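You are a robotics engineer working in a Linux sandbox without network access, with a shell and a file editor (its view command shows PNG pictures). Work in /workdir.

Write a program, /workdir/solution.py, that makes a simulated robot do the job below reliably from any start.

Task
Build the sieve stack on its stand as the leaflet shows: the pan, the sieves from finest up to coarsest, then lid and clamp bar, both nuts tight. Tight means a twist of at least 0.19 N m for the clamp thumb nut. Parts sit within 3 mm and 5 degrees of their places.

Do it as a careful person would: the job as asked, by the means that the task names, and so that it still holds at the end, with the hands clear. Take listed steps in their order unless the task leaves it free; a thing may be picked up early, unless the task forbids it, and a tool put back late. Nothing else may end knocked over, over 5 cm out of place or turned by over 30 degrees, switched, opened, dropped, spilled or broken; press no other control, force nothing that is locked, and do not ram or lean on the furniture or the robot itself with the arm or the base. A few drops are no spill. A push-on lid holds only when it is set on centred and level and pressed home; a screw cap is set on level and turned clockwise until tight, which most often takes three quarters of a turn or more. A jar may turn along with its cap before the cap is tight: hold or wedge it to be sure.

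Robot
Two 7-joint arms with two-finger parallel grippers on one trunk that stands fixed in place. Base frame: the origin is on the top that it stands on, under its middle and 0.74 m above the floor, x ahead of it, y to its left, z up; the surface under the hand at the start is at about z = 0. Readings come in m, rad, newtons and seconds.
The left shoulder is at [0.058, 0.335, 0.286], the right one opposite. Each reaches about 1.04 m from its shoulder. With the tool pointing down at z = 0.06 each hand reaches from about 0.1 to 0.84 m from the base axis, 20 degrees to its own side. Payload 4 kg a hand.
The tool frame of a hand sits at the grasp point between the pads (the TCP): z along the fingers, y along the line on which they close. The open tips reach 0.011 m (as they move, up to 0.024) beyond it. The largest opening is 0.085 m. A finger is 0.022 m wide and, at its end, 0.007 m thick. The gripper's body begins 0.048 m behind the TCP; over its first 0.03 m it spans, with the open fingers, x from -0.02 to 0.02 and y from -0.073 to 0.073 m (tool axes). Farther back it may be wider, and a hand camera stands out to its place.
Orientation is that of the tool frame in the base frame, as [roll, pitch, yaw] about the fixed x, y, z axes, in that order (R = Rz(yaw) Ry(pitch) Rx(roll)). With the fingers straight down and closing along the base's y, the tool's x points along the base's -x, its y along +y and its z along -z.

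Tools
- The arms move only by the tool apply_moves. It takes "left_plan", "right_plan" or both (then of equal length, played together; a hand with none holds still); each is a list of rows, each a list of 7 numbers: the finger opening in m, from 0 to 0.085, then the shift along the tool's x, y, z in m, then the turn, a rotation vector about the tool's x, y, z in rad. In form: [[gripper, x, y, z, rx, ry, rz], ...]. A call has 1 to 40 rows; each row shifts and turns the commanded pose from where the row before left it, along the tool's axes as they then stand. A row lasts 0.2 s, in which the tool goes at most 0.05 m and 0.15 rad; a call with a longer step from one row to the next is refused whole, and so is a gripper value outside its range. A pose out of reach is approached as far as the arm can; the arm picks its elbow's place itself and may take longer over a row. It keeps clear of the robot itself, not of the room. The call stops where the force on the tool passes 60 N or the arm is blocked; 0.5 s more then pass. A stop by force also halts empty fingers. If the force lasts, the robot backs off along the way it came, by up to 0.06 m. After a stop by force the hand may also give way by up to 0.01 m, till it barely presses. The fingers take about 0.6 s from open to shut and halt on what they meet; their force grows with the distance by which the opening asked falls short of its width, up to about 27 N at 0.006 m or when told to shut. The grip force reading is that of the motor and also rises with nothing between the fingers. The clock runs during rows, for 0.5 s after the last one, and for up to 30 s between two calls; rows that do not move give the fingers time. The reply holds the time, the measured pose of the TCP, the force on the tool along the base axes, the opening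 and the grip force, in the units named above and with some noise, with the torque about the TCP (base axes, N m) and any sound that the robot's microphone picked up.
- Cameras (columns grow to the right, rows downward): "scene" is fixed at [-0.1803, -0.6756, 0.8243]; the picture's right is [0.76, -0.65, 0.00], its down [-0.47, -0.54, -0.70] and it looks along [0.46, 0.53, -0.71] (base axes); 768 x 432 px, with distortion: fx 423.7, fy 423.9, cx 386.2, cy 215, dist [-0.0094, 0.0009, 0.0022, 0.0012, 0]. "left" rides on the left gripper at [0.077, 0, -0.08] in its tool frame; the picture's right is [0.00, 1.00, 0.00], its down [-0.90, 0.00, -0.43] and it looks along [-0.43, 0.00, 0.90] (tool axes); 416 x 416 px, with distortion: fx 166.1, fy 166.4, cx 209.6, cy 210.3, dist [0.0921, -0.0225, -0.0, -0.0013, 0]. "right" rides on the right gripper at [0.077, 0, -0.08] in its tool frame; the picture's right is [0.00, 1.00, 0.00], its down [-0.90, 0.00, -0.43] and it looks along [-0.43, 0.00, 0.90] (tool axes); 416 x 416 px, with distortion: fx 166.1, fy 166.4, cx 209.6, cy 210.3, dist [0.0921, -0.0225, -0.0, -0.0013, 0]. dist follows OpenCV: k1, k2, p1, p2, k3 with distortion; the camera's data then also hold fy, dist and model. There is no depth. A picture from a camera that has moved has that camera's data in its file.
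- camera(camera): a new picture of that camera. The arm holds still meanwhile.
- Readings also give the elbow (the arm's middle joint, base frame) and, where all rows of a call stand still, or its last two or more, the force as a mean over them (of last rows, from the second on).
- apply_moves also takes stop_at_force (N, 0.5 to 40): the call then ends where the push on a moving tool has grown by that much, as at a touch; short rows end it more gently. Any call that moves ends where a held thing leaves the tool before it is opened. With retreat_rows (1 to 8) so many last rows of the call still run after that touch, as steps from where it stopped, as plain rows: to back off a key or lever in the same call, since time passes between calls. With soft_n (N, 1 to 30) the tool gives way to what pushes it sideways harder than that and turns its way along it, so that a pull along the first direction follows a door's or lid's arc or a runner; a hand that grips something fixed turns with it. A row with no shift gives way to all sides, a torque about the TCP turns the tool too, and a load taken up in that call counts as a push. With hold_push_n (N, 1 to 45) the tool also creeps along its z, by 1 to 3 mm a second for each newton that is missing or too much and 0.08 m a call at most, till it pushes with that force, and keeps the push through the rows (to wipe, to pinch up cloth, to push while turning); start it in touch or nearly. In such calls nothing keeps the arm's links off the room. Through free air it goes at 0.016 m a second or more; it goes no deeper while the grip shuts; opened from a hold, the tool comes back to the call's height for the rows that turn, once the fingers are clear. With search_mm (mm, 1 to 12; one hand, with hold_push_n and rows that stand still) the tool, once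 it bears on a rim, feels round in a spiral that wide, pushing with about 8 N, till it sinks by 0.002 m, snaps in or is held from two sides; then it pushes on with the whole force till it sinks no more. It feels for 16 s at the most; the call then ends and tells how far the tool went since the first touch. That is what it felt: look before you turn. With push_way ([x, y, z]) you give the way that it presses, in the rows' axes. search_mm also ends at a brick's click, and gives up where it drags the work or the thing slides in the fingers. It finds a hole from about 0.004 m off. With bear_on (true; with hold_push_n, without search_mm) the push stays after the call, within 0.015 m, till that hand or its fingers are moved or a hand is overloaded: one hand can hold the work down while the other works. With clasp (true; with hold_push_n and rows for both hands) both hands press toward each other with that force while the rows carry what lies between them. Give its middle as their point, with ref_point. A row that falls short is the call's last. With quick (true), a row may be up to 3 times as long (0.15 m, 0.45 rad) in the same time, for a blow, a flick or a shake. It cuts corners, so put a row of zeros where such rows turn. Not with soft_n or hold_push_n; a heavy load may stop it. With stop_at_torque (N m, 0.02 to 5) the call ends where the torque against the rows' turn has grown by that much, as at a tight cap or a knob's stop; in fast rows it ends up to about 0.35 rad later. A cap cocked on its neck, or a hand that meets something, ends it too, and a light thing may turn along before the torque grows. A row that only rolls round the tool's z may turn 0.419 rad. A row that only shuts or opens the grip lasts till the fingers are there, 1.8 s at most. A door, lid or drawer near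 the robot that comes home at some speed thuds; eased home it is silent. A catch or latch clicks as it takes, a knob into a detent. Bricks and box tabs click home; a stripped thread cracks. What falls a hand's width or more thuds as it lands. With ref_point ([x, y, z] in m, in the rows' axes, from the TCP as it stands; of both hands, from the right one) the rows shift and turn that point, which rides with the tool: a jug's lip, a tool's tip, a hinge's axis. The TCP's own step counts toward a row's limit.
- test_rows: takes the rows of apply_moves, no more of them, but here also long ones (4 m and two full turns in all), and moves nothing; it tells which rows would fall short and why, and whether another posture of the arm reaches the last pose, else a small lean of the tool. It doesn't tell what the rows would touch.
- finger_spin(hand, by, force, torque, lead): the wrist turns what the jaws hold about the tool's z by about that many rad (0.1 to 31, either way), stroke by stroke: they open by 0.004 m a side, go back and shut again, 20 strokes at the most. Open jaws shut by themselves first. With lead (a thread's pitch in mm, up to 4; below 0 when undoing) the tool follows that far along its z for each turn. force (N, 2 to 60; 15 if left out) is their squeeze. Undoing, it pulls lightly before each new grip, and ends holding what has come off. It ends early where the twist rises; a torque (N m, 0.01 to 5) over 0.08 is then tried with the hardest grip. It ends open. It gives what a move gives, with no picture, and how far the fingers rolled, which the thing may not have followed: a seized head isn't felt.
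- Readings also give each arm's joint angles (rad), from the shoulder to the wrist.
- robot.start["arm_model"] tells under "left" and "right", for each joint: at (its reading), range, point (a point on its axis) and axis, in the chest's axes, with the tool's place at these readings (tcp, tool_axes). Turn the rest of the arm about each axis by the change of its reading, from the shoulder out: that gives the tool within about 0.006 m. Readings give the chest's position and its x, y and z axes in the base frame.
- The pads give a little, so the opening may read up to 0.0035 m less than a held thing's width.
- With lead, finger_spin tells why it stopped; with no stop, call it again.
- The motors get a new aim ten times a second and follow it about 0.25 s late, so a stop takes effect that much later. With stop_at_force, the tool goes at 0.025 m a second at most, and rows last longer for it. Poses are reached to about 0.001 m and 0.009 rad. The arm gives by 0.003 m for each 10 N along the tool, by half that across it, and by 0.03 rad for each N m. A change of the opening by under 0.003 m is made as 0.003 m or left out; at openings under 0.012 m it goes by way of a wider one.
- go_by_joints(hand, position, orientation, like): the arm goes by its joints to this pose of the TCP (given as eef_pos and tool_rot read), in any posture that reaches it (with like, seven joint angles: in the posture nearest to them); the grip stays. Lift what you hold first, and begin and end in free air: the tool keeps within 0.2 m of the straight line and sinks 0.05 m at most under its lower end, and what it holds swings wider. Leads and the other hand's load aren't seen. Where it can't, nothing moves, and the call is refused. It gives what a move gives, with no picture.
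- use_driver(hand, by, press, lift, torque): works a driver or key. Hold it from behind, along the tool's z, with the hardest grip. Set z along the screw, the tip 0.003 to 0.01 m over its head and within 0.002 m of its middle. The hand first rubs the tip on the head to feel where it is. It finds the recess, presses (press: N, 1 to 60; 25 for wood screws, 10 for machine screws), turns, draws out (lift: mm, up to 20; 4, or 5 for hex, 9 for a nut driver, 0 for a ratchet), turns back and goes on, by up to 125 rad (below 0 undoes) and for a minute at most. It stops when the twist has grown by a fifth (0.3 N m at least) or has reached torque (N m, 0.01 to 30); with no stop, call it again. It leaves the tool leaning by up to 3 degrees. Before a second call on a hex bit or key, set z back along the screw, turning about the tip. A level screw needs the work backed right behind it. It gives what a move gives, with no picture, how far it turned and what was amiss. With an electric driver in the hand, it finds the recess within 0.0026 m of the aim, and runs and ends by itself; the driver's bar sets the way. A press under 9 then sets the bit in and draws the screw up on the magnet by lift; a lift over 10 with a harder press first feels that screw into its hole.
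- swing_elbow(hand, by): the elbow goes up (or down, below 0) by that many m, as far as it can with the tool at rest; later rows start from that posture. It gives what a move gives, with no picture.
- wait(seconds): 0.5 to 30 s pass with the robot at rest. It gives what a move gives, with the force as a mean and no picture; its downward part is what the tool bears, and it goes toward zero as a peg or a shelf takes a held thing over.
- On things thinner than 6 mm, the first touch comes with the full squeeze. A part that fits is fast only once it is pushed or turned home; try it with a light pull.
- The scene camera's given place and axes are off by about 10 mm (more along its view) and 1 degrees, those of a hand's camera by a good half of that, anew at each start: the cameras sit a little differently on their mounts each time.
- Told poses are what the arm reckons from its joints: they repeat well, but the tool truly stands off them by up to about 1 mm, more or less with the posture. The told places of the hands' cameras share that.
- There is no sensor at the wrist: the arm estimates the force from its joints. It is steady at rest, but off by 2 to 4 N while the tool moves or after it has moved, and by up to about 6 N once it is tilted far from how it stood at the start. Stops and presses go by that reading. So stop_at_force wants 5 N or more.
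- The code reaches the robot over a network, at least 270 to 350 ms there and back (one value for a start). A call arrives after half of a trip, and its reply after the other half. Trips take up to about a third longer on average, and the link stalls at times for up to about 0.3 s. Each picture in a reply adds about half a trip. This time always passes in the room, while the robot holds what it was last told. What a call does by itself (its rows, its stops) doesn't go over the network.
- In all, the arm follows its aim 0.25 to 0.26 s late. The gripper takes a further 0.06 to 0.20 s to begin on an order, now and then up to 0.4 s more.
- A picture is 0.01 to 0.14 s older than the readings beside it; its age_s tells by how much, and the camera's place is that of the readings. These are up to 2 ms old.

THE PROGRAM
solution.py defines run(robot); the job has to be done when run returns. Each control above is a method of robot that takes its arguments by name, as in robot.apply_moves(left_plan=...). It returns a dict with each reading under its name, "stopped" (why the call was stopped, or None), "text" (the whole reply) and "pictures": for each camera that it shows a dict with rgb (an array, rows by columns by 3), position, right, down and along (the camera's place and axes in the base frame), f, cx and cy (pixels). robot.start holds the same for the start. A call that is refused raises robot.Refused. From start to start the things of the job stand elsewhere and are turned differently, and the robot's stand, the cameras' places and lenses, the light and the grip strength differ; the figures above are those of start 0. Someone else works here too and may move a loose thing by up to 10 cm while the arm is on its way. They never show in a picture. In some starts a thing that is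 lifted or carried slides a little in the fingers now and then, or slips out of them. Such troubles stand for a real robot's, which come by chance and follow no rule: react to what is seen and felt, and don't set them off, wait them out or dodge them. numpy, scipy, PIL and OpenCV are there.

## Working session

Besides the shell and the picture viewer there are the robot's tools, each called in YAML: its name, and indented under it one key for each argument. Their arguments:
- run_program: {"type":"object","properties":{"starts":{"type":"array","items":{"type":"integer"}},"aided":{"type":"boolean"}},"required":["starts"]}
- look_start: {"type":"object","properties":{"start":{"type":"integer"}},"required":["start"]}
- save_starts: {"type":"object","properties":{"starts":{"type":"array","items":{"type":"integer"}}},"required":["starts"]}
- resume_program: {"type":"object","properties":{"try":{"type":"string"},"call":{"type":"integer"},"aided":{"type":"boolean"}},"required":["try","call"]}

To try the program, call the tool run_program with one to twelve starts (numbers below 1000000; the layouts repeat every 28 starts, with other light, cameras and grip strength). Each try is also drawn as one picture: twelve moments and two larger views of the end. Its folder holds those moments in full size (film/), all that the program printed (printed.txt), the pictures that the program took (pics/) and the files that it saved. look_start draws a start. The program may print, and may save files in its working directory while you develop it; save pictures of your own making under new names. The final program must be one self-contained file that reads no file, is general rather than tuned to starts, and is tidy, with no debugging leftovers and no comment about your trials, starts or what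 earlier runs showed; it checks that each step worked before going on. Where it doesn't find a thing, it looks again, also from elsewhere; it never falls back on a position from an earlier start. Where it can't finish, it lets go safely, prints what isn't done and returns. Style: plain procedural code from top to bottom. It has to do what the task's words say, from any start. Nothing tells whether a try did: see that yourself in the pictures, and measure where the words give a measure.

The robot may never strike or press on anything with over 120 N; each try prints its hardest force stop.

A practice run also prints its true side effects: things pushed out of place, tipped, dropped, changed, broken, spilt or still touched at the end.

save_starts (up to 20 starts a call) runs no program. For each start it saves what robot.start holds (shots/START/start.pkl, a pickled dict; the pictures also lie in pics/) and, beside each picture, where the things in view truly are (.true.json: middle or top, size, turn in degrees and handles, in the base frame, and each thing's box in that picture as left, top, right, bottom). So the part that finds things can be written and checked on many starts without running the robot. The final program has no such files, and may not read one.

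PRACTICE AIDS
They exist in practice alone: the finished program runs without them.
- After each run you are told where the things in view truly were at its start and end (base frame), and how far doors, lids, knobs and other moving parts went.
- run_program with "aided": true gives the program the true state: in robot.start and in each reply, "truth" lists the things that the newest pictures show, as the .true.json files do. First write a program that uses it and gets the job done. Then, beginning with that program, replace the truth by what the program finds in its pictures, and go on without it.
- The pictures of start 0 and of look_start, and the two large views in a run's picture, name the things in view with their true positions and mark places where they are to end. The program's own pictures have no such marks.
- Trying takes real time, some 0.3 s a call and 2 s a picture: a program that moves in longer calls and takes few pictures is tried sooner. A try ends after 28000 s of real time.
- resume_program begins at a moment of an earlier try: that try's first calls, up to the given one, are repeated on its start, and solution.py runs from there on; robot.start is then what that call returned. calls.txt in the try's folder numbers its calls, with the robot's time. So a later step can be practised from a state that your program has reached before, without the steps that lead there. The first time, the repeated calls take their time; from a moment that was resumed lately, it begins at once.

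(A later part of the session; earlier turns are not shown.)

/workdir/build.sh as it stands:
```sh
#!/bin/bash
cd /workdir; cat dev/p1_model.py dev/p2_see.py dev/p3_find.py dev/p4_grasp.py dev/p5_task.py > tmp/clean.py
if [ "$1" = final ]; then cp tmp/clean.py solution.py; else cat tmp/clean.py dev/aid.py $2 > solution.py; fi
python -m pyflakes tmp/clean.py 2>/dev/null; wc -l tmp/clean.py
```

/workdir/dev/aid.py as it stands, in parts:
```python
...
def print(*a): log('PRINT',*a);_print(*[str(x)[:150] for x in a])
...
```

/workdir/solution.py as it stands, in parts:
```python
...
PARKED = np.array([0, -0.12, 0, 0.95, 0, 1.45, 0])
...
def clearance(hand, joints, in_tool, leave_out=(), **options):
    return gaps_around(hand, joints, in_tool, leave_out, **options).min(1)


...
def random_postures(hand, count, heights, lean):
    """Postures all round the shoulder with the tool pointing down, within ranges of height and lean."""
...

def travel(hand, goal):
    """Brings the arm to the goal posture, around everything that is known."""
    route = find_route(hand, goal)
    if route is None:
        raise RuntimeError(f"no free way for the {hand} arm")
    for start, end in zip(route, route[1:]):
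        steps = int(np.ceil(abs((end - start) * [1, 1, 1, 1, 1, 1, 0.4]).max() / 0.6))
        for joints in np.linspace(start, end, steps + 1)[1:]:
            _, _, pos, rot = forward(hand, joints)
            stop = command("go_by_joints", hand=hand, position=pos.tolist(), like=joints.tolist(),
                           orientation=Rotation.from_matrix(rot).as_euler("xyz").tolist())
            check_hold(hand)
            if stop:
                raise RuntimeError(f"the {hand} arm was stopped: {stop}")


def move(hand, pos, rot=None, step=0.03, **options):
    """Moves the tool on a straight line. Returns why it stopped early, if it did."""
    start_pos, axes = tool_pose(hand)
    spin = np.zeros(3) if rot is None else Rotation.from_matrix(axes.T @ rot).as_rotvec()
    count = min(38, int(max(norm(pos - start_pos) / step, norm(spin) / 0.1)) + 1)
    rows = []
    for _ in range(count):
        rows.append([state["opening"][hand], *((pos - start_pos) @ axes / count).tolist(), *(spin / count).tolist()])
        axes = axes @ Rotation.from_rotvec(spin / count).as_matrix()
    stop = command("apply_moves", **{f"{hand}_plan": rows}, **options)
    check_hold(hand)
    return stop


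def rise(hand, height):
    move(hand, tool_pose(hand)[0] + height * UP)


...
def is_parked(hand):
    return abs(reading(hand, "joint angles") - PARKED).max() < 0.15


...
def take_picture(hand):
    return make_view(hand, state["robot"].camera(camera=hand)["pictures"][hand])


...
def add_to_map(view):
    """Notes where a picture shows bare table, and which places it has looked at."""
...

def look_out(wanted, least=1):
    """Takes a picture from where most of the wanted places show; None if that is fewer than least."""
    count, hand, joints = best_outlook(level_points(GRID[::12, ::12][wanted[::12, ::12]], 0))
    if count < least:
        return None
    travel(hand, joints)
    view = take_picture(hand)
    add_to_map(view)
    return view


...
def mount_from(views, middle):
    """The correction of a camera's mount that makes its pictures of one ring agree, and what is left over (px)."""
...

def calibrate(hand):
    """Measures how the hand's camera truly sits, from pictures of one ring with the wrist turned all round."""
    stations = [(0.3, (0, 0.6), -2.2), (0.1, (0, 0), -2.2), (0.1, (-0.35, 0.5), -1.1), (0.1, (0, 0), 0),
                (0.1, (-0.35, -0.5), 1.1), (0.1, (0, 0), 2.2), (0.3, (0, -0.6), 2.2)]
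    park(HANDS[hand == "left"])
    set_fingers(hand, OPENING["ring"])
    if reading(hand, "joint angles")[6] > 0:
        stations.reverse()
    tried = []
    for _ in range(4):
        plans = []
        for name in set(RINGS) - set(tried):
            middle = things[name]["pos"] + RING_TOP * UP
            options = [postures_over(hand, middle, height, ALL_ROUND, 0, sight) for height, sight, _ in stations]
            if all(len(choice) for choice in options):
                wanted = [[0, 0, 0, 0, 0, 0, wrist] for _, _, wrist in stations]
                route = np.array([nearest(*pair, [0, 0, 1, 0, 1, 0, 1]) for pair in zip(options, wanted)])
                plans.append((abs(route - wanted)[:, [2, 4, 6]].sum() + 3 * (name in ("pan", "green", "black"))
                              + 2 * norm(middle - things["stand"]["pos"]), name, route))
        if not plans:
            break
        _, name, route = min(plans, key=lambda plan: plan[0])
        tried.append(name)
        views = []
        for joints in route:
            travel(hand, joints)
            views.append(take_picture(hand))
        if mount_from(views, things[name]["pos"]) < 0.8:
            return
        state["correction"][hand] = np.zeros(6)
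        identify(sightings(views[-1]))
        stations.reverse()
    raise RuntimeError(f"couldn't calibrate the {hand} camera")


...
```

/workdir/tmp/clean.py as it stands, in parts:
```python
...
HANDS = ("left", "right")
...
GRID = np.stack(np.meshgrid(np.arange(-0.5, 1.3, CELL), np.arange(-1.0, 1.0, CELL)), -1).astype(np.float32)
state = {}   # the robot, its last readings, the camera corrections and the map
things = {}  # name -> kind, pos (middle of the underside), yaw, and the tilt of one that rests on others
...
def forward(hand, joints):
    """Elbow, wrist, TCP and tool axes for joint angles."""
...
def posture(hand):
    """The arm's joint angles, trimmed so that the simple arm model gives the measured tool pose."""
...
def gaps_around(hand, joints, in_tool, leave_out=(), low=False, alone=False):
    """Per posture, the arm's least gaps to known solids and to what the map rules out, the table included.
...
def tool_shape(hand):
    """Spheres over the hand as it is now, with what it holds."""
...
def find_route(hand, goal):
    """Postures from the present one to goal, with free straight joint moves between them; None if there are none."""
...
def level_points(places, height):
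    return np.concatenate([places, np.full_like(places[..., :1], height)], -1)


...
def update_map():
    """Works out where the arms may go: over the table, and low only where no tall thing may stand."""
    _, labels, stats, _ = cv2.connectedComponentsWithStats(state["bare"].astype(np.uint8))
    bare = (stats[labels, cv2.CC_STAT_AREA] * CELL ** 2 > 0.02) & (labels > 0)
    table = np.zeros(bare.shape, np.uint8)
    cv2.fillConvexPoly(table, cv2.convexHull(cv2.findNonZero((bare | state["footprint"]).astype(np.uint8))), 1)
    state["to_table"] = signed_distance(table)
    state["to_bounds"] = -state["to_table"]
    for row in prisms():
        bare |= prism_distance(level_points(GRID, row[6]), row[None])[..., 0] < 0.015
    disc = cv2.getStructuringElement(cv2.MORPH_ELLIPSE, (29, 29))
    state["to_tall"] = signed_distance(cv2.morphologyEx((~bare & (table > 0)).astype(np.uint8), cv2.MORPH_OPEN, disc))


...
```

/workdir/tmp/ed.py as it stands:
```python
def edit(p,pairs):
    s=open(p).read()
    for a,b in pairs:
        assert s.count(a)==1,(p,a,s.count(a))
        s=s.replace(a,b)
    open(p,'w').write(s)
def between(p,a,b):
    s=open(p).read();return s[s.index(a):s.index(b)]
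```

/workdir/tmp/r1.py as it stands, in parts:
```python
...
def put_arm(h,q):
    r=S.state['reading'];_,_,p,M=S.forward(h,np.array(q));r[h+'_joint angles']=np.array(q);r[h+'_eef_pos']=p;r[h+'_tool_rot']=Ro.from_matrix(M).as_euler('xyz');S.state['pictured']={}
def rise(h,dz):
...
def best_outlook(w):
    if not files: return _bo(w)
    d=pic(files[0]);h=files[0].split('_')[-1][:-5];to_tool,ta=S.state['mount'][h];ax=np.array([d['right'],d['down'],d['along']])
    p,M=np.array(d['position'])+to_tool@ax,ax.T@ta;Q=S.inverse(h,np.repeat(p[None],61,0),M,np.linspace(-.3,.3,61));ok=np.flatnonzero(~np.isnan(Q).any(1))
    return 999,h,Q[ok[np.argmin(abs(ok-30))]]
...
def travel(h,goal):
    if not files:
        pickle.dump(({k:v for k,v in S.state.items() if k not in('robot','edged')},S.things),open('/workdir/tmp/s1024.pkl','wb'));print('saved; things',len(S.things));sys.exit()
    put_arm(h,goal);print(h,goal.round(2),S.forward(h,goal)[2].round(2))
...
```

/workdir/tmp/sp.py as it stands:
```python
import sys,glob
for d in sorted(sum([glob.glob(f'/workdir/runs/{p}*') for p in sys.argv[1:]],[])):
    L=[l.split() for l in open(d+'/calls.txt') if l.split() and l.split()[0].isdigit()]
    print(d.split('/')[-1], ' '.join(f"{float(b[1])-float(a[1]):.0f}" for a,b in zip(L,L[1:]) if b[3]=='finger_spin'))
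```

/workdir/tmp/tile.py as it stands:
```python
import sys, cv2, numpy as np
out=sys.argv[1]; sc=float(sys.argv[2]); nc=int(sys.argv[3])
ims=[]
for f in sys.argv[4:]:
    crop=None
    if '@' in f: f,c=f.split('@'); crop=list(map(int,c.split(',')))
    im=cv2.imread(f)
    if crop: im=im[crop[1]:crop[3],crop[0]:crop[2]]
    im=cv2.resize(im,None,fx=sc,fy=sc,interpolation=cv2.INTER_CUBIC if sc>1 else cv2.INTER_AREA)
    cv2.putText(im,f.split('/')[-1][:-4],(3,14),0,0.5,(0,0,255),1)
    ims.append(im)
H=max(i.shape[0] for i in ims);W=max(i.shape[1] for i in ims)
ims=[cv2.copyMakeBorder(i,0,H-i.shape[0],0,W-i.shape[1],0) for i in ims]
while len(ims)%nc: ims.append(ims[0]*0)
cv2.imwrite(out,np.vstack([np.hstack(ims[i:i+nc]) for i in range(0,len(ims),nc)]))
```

View /workdir/tmp/o.png

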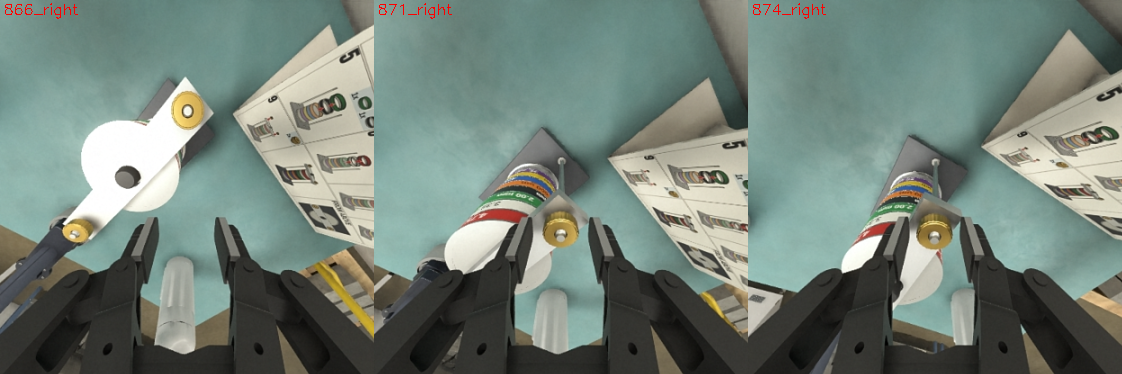

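```bash
cd /workdir/tmp; cat > r2.py <<'EOF'
from load import *
import time
from scipy.spatial.transform import Rotation as Ro
s,th=pickle.load(open('s1024.pkl','rb'));S.state.update(s);S.things.update(th)
def put_arm(h,q):
    r=S.state['reading'];_,_,p,M=S.forward(h,np.array(q));r[h+'_joint angles']=np.array(q);r[h+'_eef_pos']=p;r[h+'_tool_rot']=Ro.from_matrix(M).as_euler('xyz');S.state['pictured']={}
qL=S.posture('left');qR=S.posture('right')
print('gaps now',[S.gaps_around(h,S.posture(h)[None],S.tool_shape(h)).round(3) for h in S.HANDS])
wanted=(S.state['looks']<3)&(S.state['to_table']<0.08)
W=S.level_points(S.GRID[::12,::12][wanted[::12,::12]],0)
for k in range(10):
    put_arm('left',qL);put_arm('right',qR)
    c,h,q=S.best_outlook(W);t=time.process_time();r=S.find_route(h,q)
    out=f"{c} {h} {S.forward(h,q)[2].round(2)} route {None if r is None else len(r)} {time.process_time()-t:.0f}s"
    if r is None:
        o=S.HANDS[h=='left'];r1=S.find_route(o,S.PARKED);put_arm(o,S.PARKED);r=S.find_route(h,q);out+=f" | park other {None if r1 is None else len(r1)}, then {None if r is None else len(r)}"
    print(out,flush=True)
put_arm('left',qL);put_arm('right',qR)
for h in S.HANDS:
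    r=S.find_route(h,S.PARKED);print('park',h,None if r is None else len(r))
EOF
timeout 550 python r2.py 2>&1 | tail -20
```

```text
gaps now [array([[0.028, 0.134]]), array([[0.028, 0.124]])]
91 left [-0.1   0.23  0.38] route 3 0s
77 right [-0.02  0.16  0.37] route 4 11s
71 left [-0.14  0.19  0.33] route 3 0s
99 left [-0.09  0.22  0.36] route 3 0s
83 left [-0.14  0.22  0.43] route 3 0s
93 left [-0.11  0.19  0.35] route 3 0s
99 right [-0.02  0.15  0.33] route None 13s | park other 3, then 3
83 left [-0.1   0.23  0.45] route 3 0s
80 left [0.07 0.1  0.33] route 2 0s
76 left [0.04 0.13 0.36] route 2 0s
park left 3
park right 2
```

```bash
cd /workdir; grep -ln "def travel\|def look_out\|def calibrate" dev/p*.py; PYTHONPATH=tmp python - <<'EOF'
from ed import *
import glob
def where(s): return [p for p in glob.glob('dev/p[1-5]_*.py') if s in open(p).read()][0]
edit(where('def travel'),[
('''def travel(hand, goal):
    """Brings the arm to the goal posture, around everything that is known."""
    route = find_route(hand, goal)
    if route is None:
        raise RuntimeError(f"no free way for the {hand} arm")
    for start, end in zip(route, route[1:]):
''','''def follow_route(hand, route):
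    for start, end in zip(route, route[1:]):
'''),
('''                raise RuntimeError(f"the {hand} arm was stopped: {stop}")
''','''                raise RuntimeError(f"the {hand} arm was stopped: {stop}")


def try_travel(hand, goal):
    """Brings the arm to the goal posture, around everything that is known. Returns whether there was a way.

    The other arm is parked first if it is in the way."""
    route, other = find_route(hand, goal), HANDS[hand == "left"]
    if route is None and not is_parked(other) and (aside := find_route(other, PARKED)) is not None:
        follow_route(other, aside)
        route = find_route(hand, goal)
    if route is not None:
        follow_route(hand, route)
    return route is not None


def travel(hand, goal):
    if not try_travel(hand, goal):
        raise RuntimeError(f"no free way for the {hand} arm")
''')])
edit(where('def look_out'),[
('''    count, hand, joints = best_outlook(level_points(GRID[::12, ::12][wanted[::12, ::12]], 0))
    if count < least:
        return None
    travel(hand, joints)
    view = take_picture(hand)
    add_to_map(view)
    return view
''','''    for _ in range(4):
        count, hand, joints = best_outlook(level_points(GRID[::12, ::12][wanted[::12, ::12]], 0))
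        if count < least:
            break
        if try_travel(hand, joints):
            view = take_picture(hand)
            add_to_map(view)
            return view
    return None
''')])
edit(where('def calibrate'),[
('''        views = []
        for joints in route:
            travel(hand, joints)
            views.append(take_picture(hand))
        if mount_from(views, things[name]["pos"]) < 0.8:
''','''        views = [take_picture(hand) for joints in route if try_travel(hand, joints)]
        if len(views) < len(route):
            continue
        if mount_from(views, things[name]["pos"]) < 0.8:
''')])
EOF
./build.sh final; diff <(cat dev_bak8/p[1-5]_*.py) solution.py | head -90; awk 'length>120' solution.py | wc -l
cd tmp; cat > r3.py <<'EOF'
from load import *
import time
from scipy.spatial.transform import Rotation as Ro
s,th=pickle.load(open('s1024.pkl','rb'));S.state.update(s);S.things.update(th)
def put_arm(h,q):
    r=S.state['reading'];_,_,p,M=S.forward(h,np.array(q));r[h+'_joint angles']=np.array(q);r[h+'_eef_pos']=p;r[h+'_tool_rot']=Ro.from_matrix(M).as_euler('xyz');S.state['pictured']={}
moved=[]
def command(c,hand,like,**a): put_arm(hand,like);moved.append(hand[0])
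S.command=command
qL=S.posture('left');qR=S.posture('right')
G=S.random_postures('right',6000,(.33,.48),(-.1,.6));P=S.forward('right',G)[2]
G=G[(P[:,0]<.1)&(P[:,1]>.05)];G=G[S.clearance('right',G,S.tool_shape('right'))>.03];print(len(G))
for q in G[:10]:
    put_arm('left',qL);put_arm('right',qR);moved.clear();t=time.process_time()
    print(S.forward('right',q)[2].round(2),S.try_travel('right',q),''.join(moved),f'{time.process_time()-t:.0f}s',flush=True)
EOF
timeout 550 python r3.py 2>&1 | tail -14
```

```text
dev/p1_model.py
dev/p3_find.py
1862 tmp/clean.py
366,370c366
< def travel(hand, goal):
<     """Brings the arm to the goal posture, around everything that is known."""
<     route = find_route(hand, goal)
<     if route is None:
<         raise RuntimeError(f"no free way for the {hand} arm")
---
> def follow_route(hand, route):
381a378,395
> def try_travel(hand, goal):
>     """Brings the arm to the goal posture, around everything that is known. Returns whether there was a way.
> 
>     The other arm is parked first if it is in the way."""
>     route, other = find_route(hand, goal), HANDS[hand == "left"]
>     if route is None and not is_parked(other) and (aside := find_route(other, PARKED)) is not None:
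>         follow_route(other, aside)
>         route = find_route(hand, goal)
>     if route is not None:
>         follow_route(hand, route)
>     return route is not None
> 
> 
> def travel(hand, goal):
>     if not try_travel(hand, goal):
>         raise RuntimeError(f"no free way for the {hand} arm")
> 
> 
849,855c863,871
<     count, hand, joints = best_outlook(level_points(GRID[::12, ::12][wanted[::12, ::12]], 0))
<     if count < least:
<         return None
<     travel(hand, joints)
<     view = take_picture(hand)
<     add_to_map(view)
<     return view
---
>     for _ in range(4):
>         count, hand, joints = best_outlook(level_points(GRID[::12, ::12][wanted[::12, ::12]], 0))
>         if count < least:
>             break
>         if try_travel(hand, joints):
>             view = take_picture(hand)
>             add_to_map(view)
>             return view
>     return None
946,949c962,964
<         views = []
<         for joints in route:
<             travel(hand, joints)
<             views.append(take_picture(hand))
---
>         views = [take_picture(hand) for joints in route if try_travel(hand, joints)]
>         if len(views) < len(route):
>             continue
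0
10
[-0.06  0.17  0.41] True rrrrrrr 8s
[-0.    0.11  0.46] True rrrr 5s
[-0.    0.09  0.45] True rrrr 4s
[-0.04  0.14  0.43] True rrrrrr 1s
[-0.02  0.12  0.38] True rrrrrrrrrr 8s
[-0.04  0.17  0.33] True rrrrrrr 2s
[-0.02  0.17  0.38] True lllrrrrr 10s
[0.01 0.11 0.43] True rrrrrr 8s
[0.02 0.1  0.39] True rrrrrrr 9s
[0.09 0.11 0.37] True lllrrrr 15s
```

```bash
cd /workdir; rm -rf dev_bak9; cp -r dev dev_bak9; cmp solution.py tmp/clean.py; md5sum solution.py
```

```text
937a3c34d485b3b47bb1670d6225c3af  solution.py
```

run_program:
  starts: [1024,1010,1012,1014,1016,1017,1043,1052]
  aided: false

```text
start 1024: the program ran to its end; ended at 2071 s after 889 calls; force stops 0; side effects: none; picture: runs/038_start1024/film.png
truly, at the start (base frame, m): sieve stand middle [0.389, 0.061, 0.117], turned 4.0 degrees; receiver pan middle [0.824, -0.111, 0.014], turned -12.0 degrees; small test sieve middle [0.169, -0.134, 0.014], turned 7.0 degrees; small test sieve middle [0.783, 0.117, 0.014], turned 81.0 degrees; small test sieve middle [0.026, -0.212, 0.014], turned -93.0 degrees; small test sieve middle [0.458, -0.207, 0.014], turned -39.0 degrees; small test sieve middle [0.009, 0.144, 0.014], turned -8.0 degrees; small test sieve middle [0.615, -0.133, 0.014], turned 12.0 degrees; small test sieve middle [0.148, 0.156, 0.014], turned 0.0 degrees; small test sieve middle [0.618, 0.057, 0.014], turned 43.0 degrees; sieve lid middle [-0.162, -0.053, 0.016], turned 130.0 degrees; clamp bar middle [0.351, -0.067, 0.006], turned 0.0 degrees; clamp thumb nut middle [0.137, 0.025, 0.008], turned 88.0 degrees; clamp thumb nut middle [0.265, -0.151, 0.008], turned -132.0 degrees; leaflet middle [0.653, 0.305, 0.133], turned 0.0 degrees
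truly, at the end (base frame, m): sieve stand middle [0.389, 0.061, 0.117], turned 4.0 degrees; receiver pan middle [0.389, 0.062, 0.027], turned 20.0 degrees; small test sieve middle [0.389, 0.062, 0.047], turned 49.0 degrees; small test sieve middle [0.389, 0.061, 0.067], turned 162.0 degrees; small test sieve middle [0.39, 0.061, 0.087], turned 69.0 degrees; small test sieve middle [0.389, 0.061, 0.107], turned 26.0 degrees; small test sieve middle [0.389, 0.062, 0.127], turned -76.0 degrees; small test sieve middle [0.388, 0.061, 0.147], turned -4.0 degrees; small test sieve middle [0.39, 0.061, 0.167], turned -49.0 degrees; small test sieve middle [0.389, 0.061, 0.187], turned 37.0 degrees; sieve lid middle [0.389, 0.062, 0.209], turned 104.0 degrees; clamp bar middle [0.389, 0.061, 0.208], turned 4.0 degrees; clamp thumb nut middle [0.301, 0.055, 0.222], turned 7.0 degrees; clamp thumb nut middle [0.477, 0.067, 0.222], turned 63.0 degrees
the red slipped out of the fingers; trying again
The stack is built and both nuts are tight.

start 1010: the program ran to its end; ended at 1623 s after 756 calls; force stops 0; side effects: none; picture: runs/038_start1010/film.png
truly, at the start (base frame, m): sieve stand middle [0.406, -0.004, 0.117], turned -85.0 degrees; receiver pan middle [0.452, -0.507, 0.014], turned 173.0 degrees; small test sieve middle [0.196, 0.171, 0.014], turned -96.0 degrees; small test sieve middle [0.41, -0.342, 0.014], turned -109.0 degrees; small test sieve middle [0.234, 0.332, 0.014], turned -108.0 degrees; small test sieve middle [0.209, -0.242, 0.014], turned -167.0 degrees; small test sieve middle [0.53, 0.37, 0.014], turned -31.0 degrees; small test sieve middle [0.233, -0.405, 0.014], turned 141.0 degrees; small test sieve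 middle [0.4, 0.219, 0.014], turned -90.0 degrees; small test sieve middle [0.433, -0.194, 0.014], turned -84.0 degrees; sieve lid middle [0.241, 0.487, 0.016], turned 115.0 degrees; clamp bar middle [0.26, -0.028, 0.006], turned -87.0 degrees; clamp thumb nut middle [0.193, -0.006, 0.008], turned 57.0 degrees; clamp thumb nut middle [0.141, 0.01, 0.008], turned -175.0 degrees; leaflet middle [0.628, -0.203, 0.133], turned -90.0 degrees
truly, at the end (base frame, m): sieve stand middle [0.406, -0.004, 0.117], turned -85.0 degrees; receiver pan middle [0.406, -0.004, 0.027], turned -159.0 degrees; small test sieve middle [0.406, -0.004, 0.047], turned -80.0 degrees; small test sieve middle [0.406, -0.003, 0.067], turned -17.0 degrees; small test sieve middle [0.406, -0.003, 0.087], turned 164.0 degrees; small test sieve middle [0.406, -0.003, 0.107], turned -97.0 degrees; small test sieve middle [0.407, -0.003, 0.127], turned -129.0 degrees; small test sieve middle [0.406, -0.003, 0.147], turned 69.0 degrees; small test sieve middle [0.406, -0.003, 0.167], turned 177.0 degrees; small test sieve middle [0.405, -0.004, 0.187], turned -136.0 degrees; sieve lid middle [0.406, -0.003, 0.209], turned 105.0 degrees; clamp bar middle [0.406, -0.003, 0.208], turned -84.0 degrees; clamp thumb nut middle [0.414, -0.091, 0.222], turned -17.0 degrees; clamp thumb nut middle [0.397, 0.084, 0.222], turned 4.0 degrees
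the red slipped out of the fingers; trying again
The stack is built and both nuts are tight.

start 1012: the program ran to its end; ended at 1757 s after 770 calls; force stops 0; side effects: none; picture: runs/038_start1012/film.png
truly, at the start (base frame, m): sieve stand middle [0.417, -0.003, 0.117], turned -91.0 degrees; receiver pan middle [0.165, -0.492, 0.014], turned -128.0 degrees; small test sieve middle [0.115, 0.097, 0.014], turned 8.0 degrees; small test sieve middle [0.402, -0.376, 0.014], turned -55.0 degrees; small test sieve middle [0.177, 0.316, 0.014], turned 93.0 degrees; small test sieve middle [0.255, -0.192, 0.014], turned -92.0 degrees; small test sieve middle [0.427, 0.383, 0.014], turned 41.0 degrees; small test sieve middle [0.21, -0.338, 0.014], turned -92.0 degrees; small test sieve middle [0.44, 0.186, 0.014], turned -104.0 degrees; small test sieve middle [0.433, -0.202, 0.014], turned -87.0 degrees; sieve lid middle [0.216, 0.501, 0.016], turned 41.0 degrees; clamp bar middle [0.252, -0.008, 0.006], turned -95.0 degrees; clamp thumb nut middle [0.104, -0.118, 0.008], turned 168.0 degrees; clamp thumb nut middle [0.341, 0.224, 0.008], turned 77.0 degrees; leaflet middle [0.644, -0.263, 0.133], turned -99.0 degrees
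truly, at the end (base frame, m): sieve stand middle [0.417, -0.003, 0.117], turned -91.0 degrees; receiver pan middle [0.417, -0.003, 0.027], turned -139.0 degrees; small test sieve middle [0.417, -0.003, 0.047], turned 11.0 degrees; small test sieve middle [0.417, -0.002, 0.067], turned 45.0 degrees; small test sieve middle [0.417, -0.003, 0.087], turned 94.0 degrees; small test sieve middle [0.417, -0.002, 0.107], turned -119.0 degrees; small test sieve middle [0.417, -0.002, 0.127], turned -64.0 degrees; small test sieve middle [0.417, -0.002, 0.147], turned -99.0 degrees; small test sieve middle [0.417, -0.002, 0.167], turned -157.0 degrees; small test sieve middle [0.417, -0.002, 0.187], turned -79.0 degrees; sieve lid middle [0.417, -0.002, 0.209], turned 28.0 degrees; clamp bar middle [0.417, -0.002, 0.208], turned -91.0 degrees; clamp thumb nut middle [0.415, -0.091, 0.222], turned 104.0 degrees; clamp thumb nut middle [0.418, 0.085, 0.222], turned -116.0 degrees
the purple isn't where it was seen; trying again
no way to bring the black to the stand; trying again
The stack is built and both nuts are tight.

start 1014: the program ran to its end; ended at 1627 s after 756 calls; force stops 0; side effects: none; picture: runs/038_start1014/film.png
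truly, at the start (base frame, m): sieve stand middle [0.417, -0.008, 0.117], turned -84.0 degrees; receiver pan middle [0.247, -0.503, 0.014], turned 37.0 degrees; small test sieve middle [0.25, 0.178, 0.014], turned -90.0 degrees; small test sieve middle [0.43, -0.403, 0.014], turned -115.0 degrees; small test sieve middle [0.236, 0.329, 0.014], turned -101.0 degrees; small test sieve middle [0.106, -0.118, 0.014], turned 13.0 degrees; small test sieve middle [0.47, 0.311, 0.014], turned -84.0 degrees; small test sieve middle [0.26, -0.327, 0.014], turned 157.0 degrees; small test sieve middle [0.39, 0.178, 0.014], turned -90.0 degrees; small test sieve middle [0.417, -0.238, 0.014], turned -108.0 degrees; sieve lid middle [0.324, 0.491, 0.016], turned -138.0 degrees; clamp bar middle [0.284, 0.002, 0.006], turned -85.0 degrees; clamp thumb nut middle [0.097, 0.117, 0.008], turned -177.0 degrees; clamp thumb nut middle [0.178, 0.038, 0.008], turned 63.0 degrees; leaflet middle [0.668, -0.281, 0.133], turned -95.0 degrees
truly, at the end (base frame, m): sieve stand middle [0.417, -0.008, 0.117], turned -84.0 degrees; receiver pan middle [0.417, -0.008, 0.027], turned 65.0 degrees; small test sieve middle [0.418, -0.008, 0.047], turned -143.0 degrees; small test sieve middle [0.417, -0.008, 0.067], turned -7.0 degrees; small test sieve middle [0.417, -0.007, 0.087], turned -76.0 degrees; small test sieve middle [0.418, -0.007, 0.107], turned 179.0 degrees; small test sieve middle [0.418, -0.008, 0.127], turned 16.0 degrees; small test sieve middle [0.418, -0.008, 0.147], turned 155.0 degrees; small test sieve middle [0.418, -0.008, 0.167], turned -136.0 degrees; small test sieve middle [0.417, -0.008, 0.187], turned -122.0 degrees; sieve lid middle [0.418, -0.008, 0.209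], turned 152.0 degrees; clamp bar middle [0.418, -0.008, 0.208], turned -84.0 degrees; clamp thumb nut middle [0.426, -0.096, 0.222], turned 19.0 degrees; clamp thumb nut middle [0.408, 0.079, 0.222], turned -67.0 degrees
The stack is built and both nuts are tight.

start 1016: the program ran to its end; ended at 1833 s after 760 calls; force stops 0; side effects: none; picture: runs/038_start1016/film.png
truly, at the start (base frame, m): sieve stand middle [0.416, -0.022, 0.117], turned -90.0 degrees; receiver pan middle [0.418, -0.478, 0.014], turned 95.0 degrees; small test sieve middle [0.228, 0.164, 0.014], turned -97.0 degrees; small test sieve middle [0.407, -0.331, 0.014], turned -100.0 degrees; small test sieve middle [0.282, 0.333, 0.014], turned -6.0 degrees; small test sieve middle [0.221, -0.192, 0.014], turned -171.0 degrees; small test sieve middle [0.451, 0.369, 0.014], turned -131.0 degrees; small test sieve middle [0.252, -0.39, 0.014], turned -89.0 degrees; small test sieve middle [0.405, 0.192, 0.014], turned -91.0 degrees; small test sieve middle [0.39, -0.198, 0.014], turned -90.0 degrees; sieve lid middle [0.272, 0.484, 0.016], turned -168.0 degrees; clamp bar middle [0.191, -0.041, 0.006], turned 22.0 degrees; clamp thumb nut middle [0.196, 0.045, 0.008], turned -175.0 degrees; clamp thumb nut middle [0.12, -0.157, 0.008], turned -120.0 degrees; leaflet middle [0.64, -0.252, 0.133], turned -92.0 degrees
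truly, at the end (base frame, m): sieve stand middle [0.416, -0.022, 0.117], turned -90.0 degrees; receiver pan middle [0.416, -0.023, 0.027], turned -167.0 degrees; small test sieve middle [0.416, -0.022, 0.047], turned -69.0 degrees; small test sieve middle [0.416, -0.022, 0.067], turned -19.0 degrees; small test sieve middle [0.415, -0.023, 0.087], turned -39.0 degrees; small test sieve middle [0.416, -0.021, 0.107], turned -38.0 degrees; small test sieve middle [0.416, -0.022, 0.127], turned 128.0 degrees; small test sieve middle [0.416, -0.022, 0.147], turned -122.0 degrees; small test sieve middle [0.416, -0.023, 0.167], turned -44.0 degrees; sieve lid middle [0.415, -0.022, 0.209], turned 122.0 degrees; clamp bar middle [0.416, -0.021, 0.208], turned 91.0 degrees; clamp thumb nut middle [0.415, 0.066, 0.222], turned 122.0 degrees
the green isn't where it was seen; trying again
The stack is built and both nuts are tight.

start 1017: the program ran to its end; ended at 1608 s after 769 calls; force stops 0; side effects: none; picture: runs/038_start1017/film.png
truly, at the start (base frame, m): sieve stand middle [0.393, -0.019, 0.117], turned -91.0 degrees; receiver pan middle [0.358, -0.498, 0.014], turned 171.0 degrees; small test sieve middle [0.25, 0.178, 0.014], turned -90.0 degrees; small test sieve middle [0.387, -0.356, 0.014], turned -99.0 degrees; small test sieve middle [0.222, 0.319, 0.014], turned -107.0 degrees; small test sieve middle [0.147, -0.079, 0.014], turned 98.0 degrees; small test sieve middle [0.474, 0.321, 0.014], turned 178.0 degrees; small test sieve middle [0.177, -0.265, 0.014], turned -3.0 degrees; small test sieve middle [0.396, 0.189, 0.014], turned -93.0 degrees; small test sieve middle [0.365, -0.214, 0.014], turned -103.0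 degrees; sieve lid middle [0.421, 0.485, 0.016], turned -97.0 degrees; clamp bar middle [0.283, -0.017, 0.006], turned -89.0 degrees; clamp thumb nut middle [0.142, 0.022, 0.008], turned -15.0 degrees; clamp thumb nut middle [0.21, 0.016, 0.008], turned -18.0 degrees; leaflet middle [0.61, -0.285, 0.133], turned -95.0 degrees
truly, at the end (base frame, m): sieve stand middle [0.393, -0.019, 0.117], turned -91.0 degrees; receiver pan middle [0.393, -0.019, 0.027], turned -55.0 degrees; small test sieve middle [0.394, -0.02, 0.047], turned -73.0 degrees; small test sieve middle [0.394, -0.02, 0.067], turned -157.0 degrees; small test sieve middle [0.394, -0.02, 0.087], turned -90.0 degrees; small test sieve middle [0.394, -0.019, 0.107], turned 56.0 degrees; small test sieve middle [0.393, -0.019, 0.127], turned 98.0 degrees; small test sieve middle [0.393, -0.019, 0.147], turned 3.0 degrees; small test sieve middle [0.393, -0.019, 0.167], turned -147.0 degrees; small test sieve middle [0.393, -0.019, 0.187], turned -97.0 degrees; sieve lid middle [0.393, -0.02, 0.209], turned -173.0 degrees; clamp bar middle [0.393, -0.018, 0.208], turned 89.0 degrees; clamp thumb nut middle [0.391, -0.107, 0.222], turned -130.0 degrees; clamp thumb nut middle [0.395, 0.069, 0.222], turned -176.0 degrees
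The stack is built and both nuts are tight.

start 1043: the program ran to its end; ended at 1639 s after 765 calls; force stops 0; side effects: none; picture: runs/038_start1043/film.png
truly, at the start (base frame, m): sieve stand middle [0.361, 0.076, 0.117], turned 4.0 degrees; receiver pan middle [0.83, -0.121, 0.014], turned -116.0 degrees; small test sieve middle [0.206, -0.099, 0.014], turned -8.0 degrees; small test sieve middle [0.705, 0.048, 0.014], turned 7.0 degrees; small test sieve middle [0.045, -0.138, 0.014], turned -12.0 degrees; small test sieve middle [0.528, -0.22, 0.014], turned -161.0 degrees; small test sieve middle [0.025, 0.171, 0.014], turned -122.0 degrees; small test sieve middle [0.68, -0.091, 0.014], turned -9.0 degrees; small test sieve middle [0.175, 0.06, 0.014], turned 5.0 degrees; small test sieve middle [0.553, 0.067, 0.014], turned 7.0 degrees; sieve lid middle [-0.136, -0.072, 0.016], turned 17.0 degrees; clamp bar middle [0.455, -0.055, 0.006], turned 3.0 degrees; clamp thumb nut middle [0.304, -0.292, 0.008], turned 53.0 degrees; clamp thumb nut middle [0.363, -0.275, 0.008], turned -73.0 degrees; leaflet middle [0.648, 0.289, 0.133], turned -6.0 degrees
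truly, at the end (base frame, m): sieve stand middle [0.361, 0.076, 0.117], turned 4.0 degrees; receiver pan middle [0.36, 0.077, 0.027], turned -86.0 degrees; small test sieve middle [0.36, 0.077, 0.047], turned -120.0 degrees; small test sieve middle [0.36, 0.076, 0.067], turned -96.0 degrees; small test sieve middle [0.36, 0.076, 0.087], turned 94.0 degrees; small test sieve middle [0.36, 0.077, 0.107], turned -64.0 degrees; small test sieve middle [0.36, 0.077, 0.127], turned 170.0 degrees; small test sieve middle [0.361, 0.078, 0.147], turned -12.0 degrees; small test sieve middle [0.36, 0.077, 0.167], turned 32.0 degrees; small test sieve middle [0.36, 0.077, 0.187], turned 5.0 degrees; sieve lid middle [0.361, 0.077, 0.209], turned 155.0 degrees; clamp bar middle [0.361, 0.076, 0.208], turned 4.0 degrees; clamp thumb nut middle [0.448, 0.082, 0.222], turned -124.0 degrees; clamp thumb nut middle [0.273, 0.071, 0.222], turned -173.0 degrees
The stack is built and both nuts are tight.

start 1052: the program ran to its end; ended at 1533 s after 698 calls; force stops 0; side effects: none; picture: runs/038_start1052/film.png
truly, at the start (base frame, m): sieve stand middle [0.389, 0.061, 0.117], turned 4.0 degrees; receiver pan middle [0.824, -0.111, 0.014], turned -12.0 degrees; small test sieve middle [0.169, -0.134, 0.014], turned 7.0 degrees; small test sieve middle [0.783, 0.117, 0.014], turned 81.0 degrees; small test sieve middle [0.026, -0.212, 0.014], turned -93.0 degrees; small test sieve middle [0.458, -0.207, 0.014], turned -39.0 degrees; small test sieve middle [0.009, 0.144, 0.014], turned -8.0 degrees; small test sieve middle [0.615, -0.133, 0.014], turned 12.0 degrees; small test sieve middle [0.148, 0.156, 0.014], turned 0.0 degrees; small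 test sieve middle [0.618, 0.057, 0.014], turned 43.0 degrees; sieve lid middle [-0.162, -0.053, 0.016], turned 130.0 degrees; clamp bar middle [0.351, -0.067, 0.006], turned 0.0 degrees; clamp thumb nut middle [0.137, 0.025, 0.008], turned 88.0 degrees; clamp thumb nut middle [0.265, -0.151, 0.008], turned -132.0 degrees; leaflet middle [0.653, 0.305, 0.133], turned 0.0 degrees
truly, at the end (base frame, m): sieve stand middle [0.389, 0.061, 0.117], turned 4.0 degrees; receiver pan middle [0.389, 0.061, 0.027], turned 18.0 degrees; small test sieve middle [0.389, 0.062, 0.047], turned 51.0 degrees; small test sieve middle [0.389, 0.061, 0.067], turned 164.0 degrees; small test sieve middle [0.389, 0.061, 0.087], turned 64.0 degrees; small test sieve middle [0.389, 0.061, 0.107], turned 30.0 degrees; small test sieve middle [0.388, 0.061, 0.127], turned -77.0 degrees; small test sieve middle [0.389, 0.062, 0.147], turned 0.0 degrees; small test sieve middle [0.39, 0.062, 0.167], turned -49.0 degrees; small test sieve middle [0.389, 0.061, 0.187], turned 70.0 degrees; sieve lid middle [0.389, 0.061, 0.209], turned 105.0 degrees; clamp bar middle [0.389, 0.061, 0.208], turned 4.0 degrees; clamp thumb nut middle [0.477, 0.067, 0.222], turned -85.0 degrees; clamp thumb nut middle [0.301, 0.055, 0.222], turned 151.0 degrees
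The stack is built and both nuts are tight.
```

```bash
cd /workdir; md5sum solution.py
python - <<'EOF'
import json,glob
fs=sorted(glob.glob('runs/038_start1016/pics/*.json'))[-21:]
print('; '.join(f"{f.split('/')[-1][:-5]} {[round(x,2) for x in json.load(open(f))['position']]}" for f in fs))
EOF
python tmp/tile.py tmp/o.png 0.75 4 $(ls runs/038_start1016/pics/*.png | tail -12); python tmp/sp.py 038
```

```text
937a3c34d485b3b47bb1670d6225c3af  solution.py
746_left [0.41, -0.11, 0.37]; 751_left [0.44, -0.18, 0.32]; 754_left [0.49, -0.09, 0.32]; 758_left [0.41, 0.07, 0.38]; 762_left [0.48, 0.03, 0.32]; 766_left [0.35, 0.1, 0.32]; 770_left [0.41, 0.07, 0.37]; 774_left [0.43, -0.01, 0.32]; 777_left [0.42, -0.01, 0.32]; 780_left [0.41, 0.07, 0.37]; 784_left [0.43, -0.01, 0.32]; 788_left [0.44, -0.01, 0.32]; 792_left [0.41, -0.11, 0.37]; 796_left [0.45, -0.18, 0.32]; 799_left [0.44, -0.18, 0.32]; 803_left [0.41, 0.07, 0.37]; 807_left [0.47, 0.01, 0.32]; 810_left [0.41, -0.01, 0.32]; 813_left [0.41, 0.07, 0.37]; 817_left [0.44, -0.01, 0.32]; 821_left [0.43, -0.01, 0.32]
038_start1010 49 49 49 8 49 49 48 28 21 14 12
038_start1012 50 49 49 8 49 49 49 28 42 37 13
038_start1014 49 49 49 8 52 52 51 30 29 13 12
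038_start1016 49 49 48 8 49 50 49 59 47 33 29 13 31 33
038_start1017 49 49 49 8 49 49 49 30 48 13 12
038_start1024 49 49 49 8 52 52 52 45 45 13 26 23 12 41 13 22 32 31 23 12
038_start1043 49 49 49 8 49 48 49 29 19 13 13
038_start1052 49 49 49 8 52 52 52 31 30 13 15
```

View /workdir/tmp/o.png

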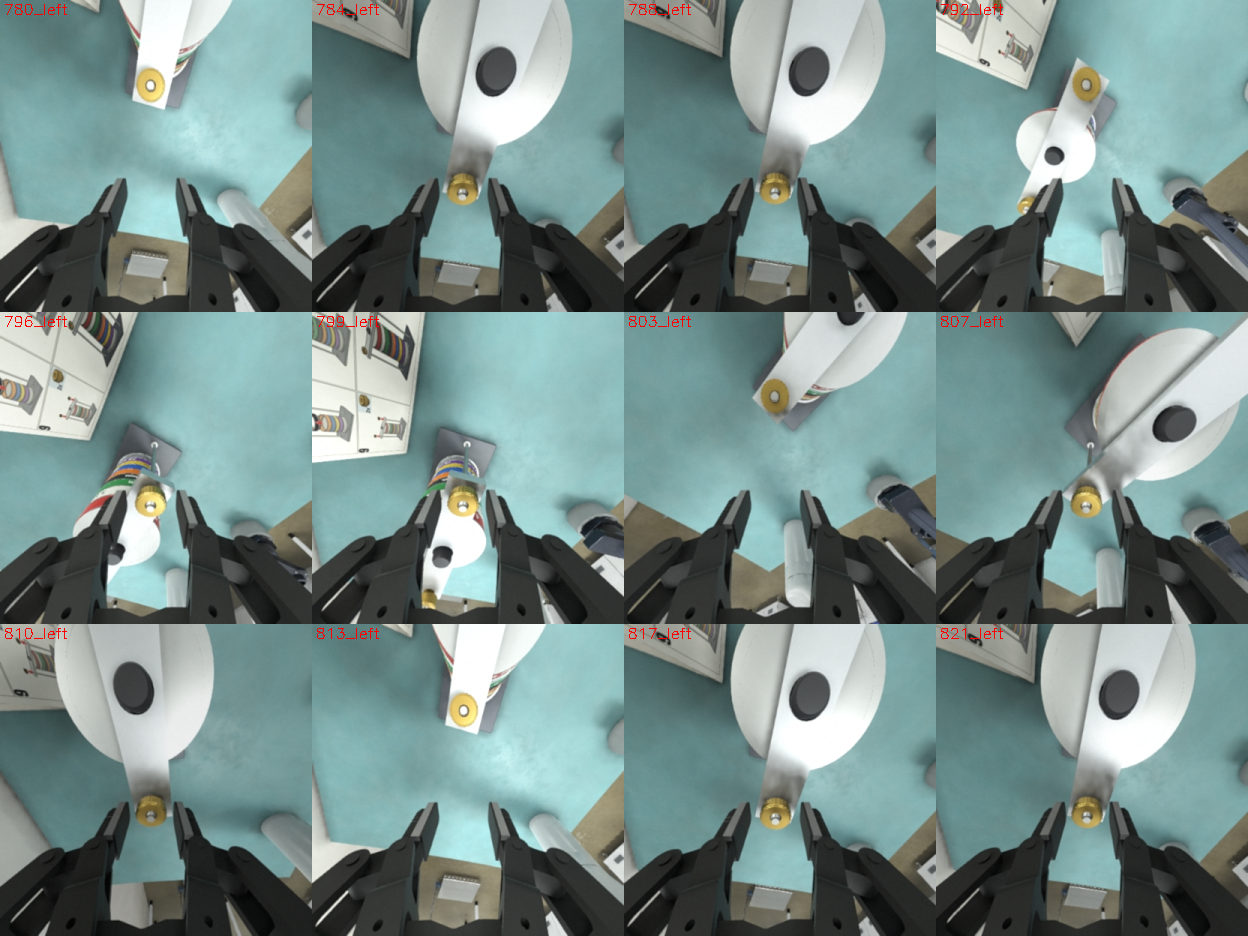

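View /workdir/runs/038_start1012/film.png

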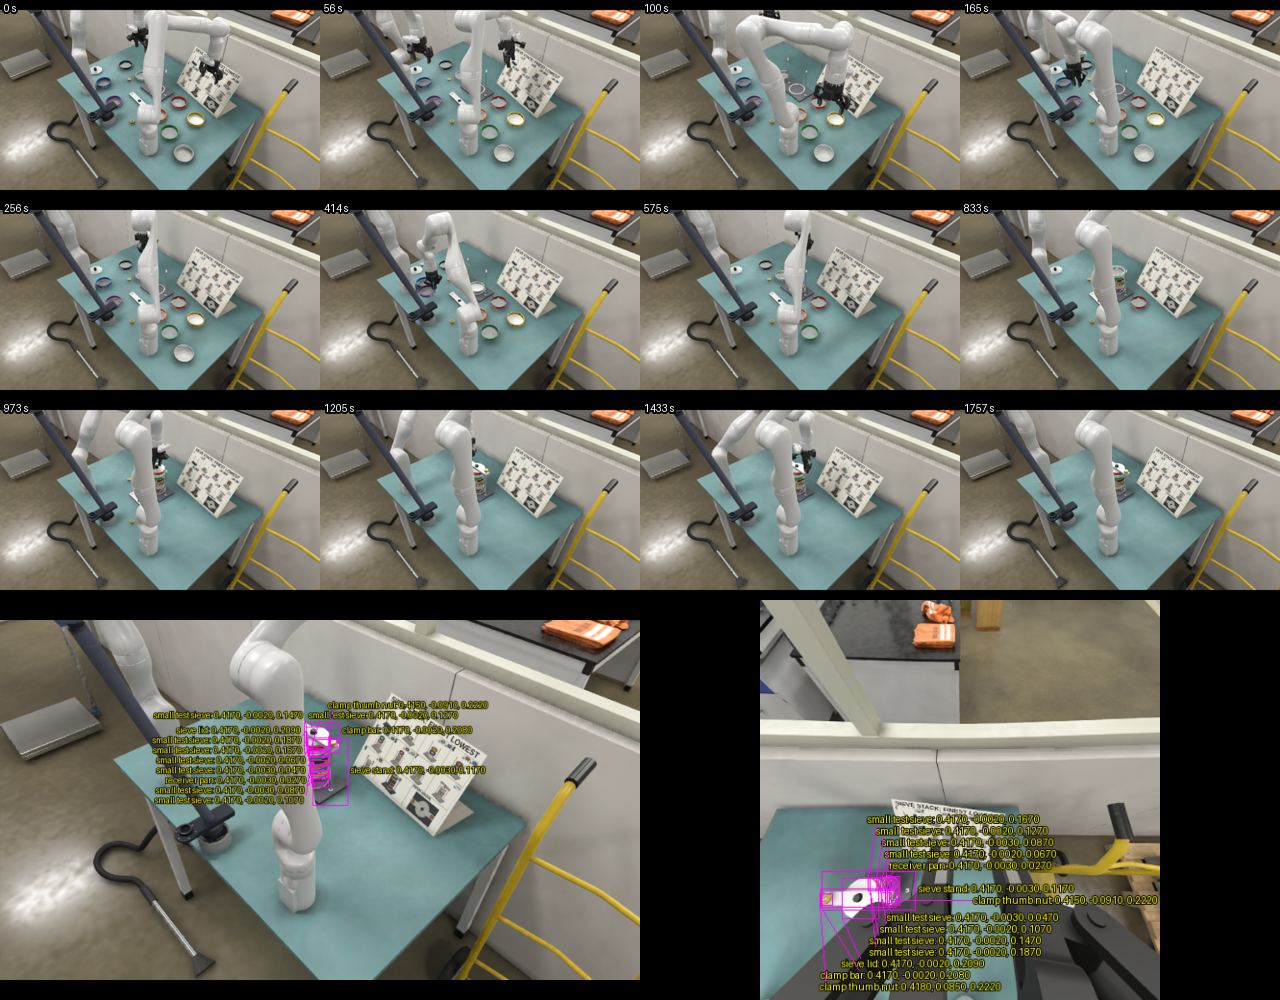

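```bash
cd /workdir; md5sum solution.py; cmp solution.py tmp/clean.py; ls runs | tail -3
```

```text
937a3c34d485b3b47bb1670d6225c3af  solution.py
038_start1024
038_start1043
038_start1052
```

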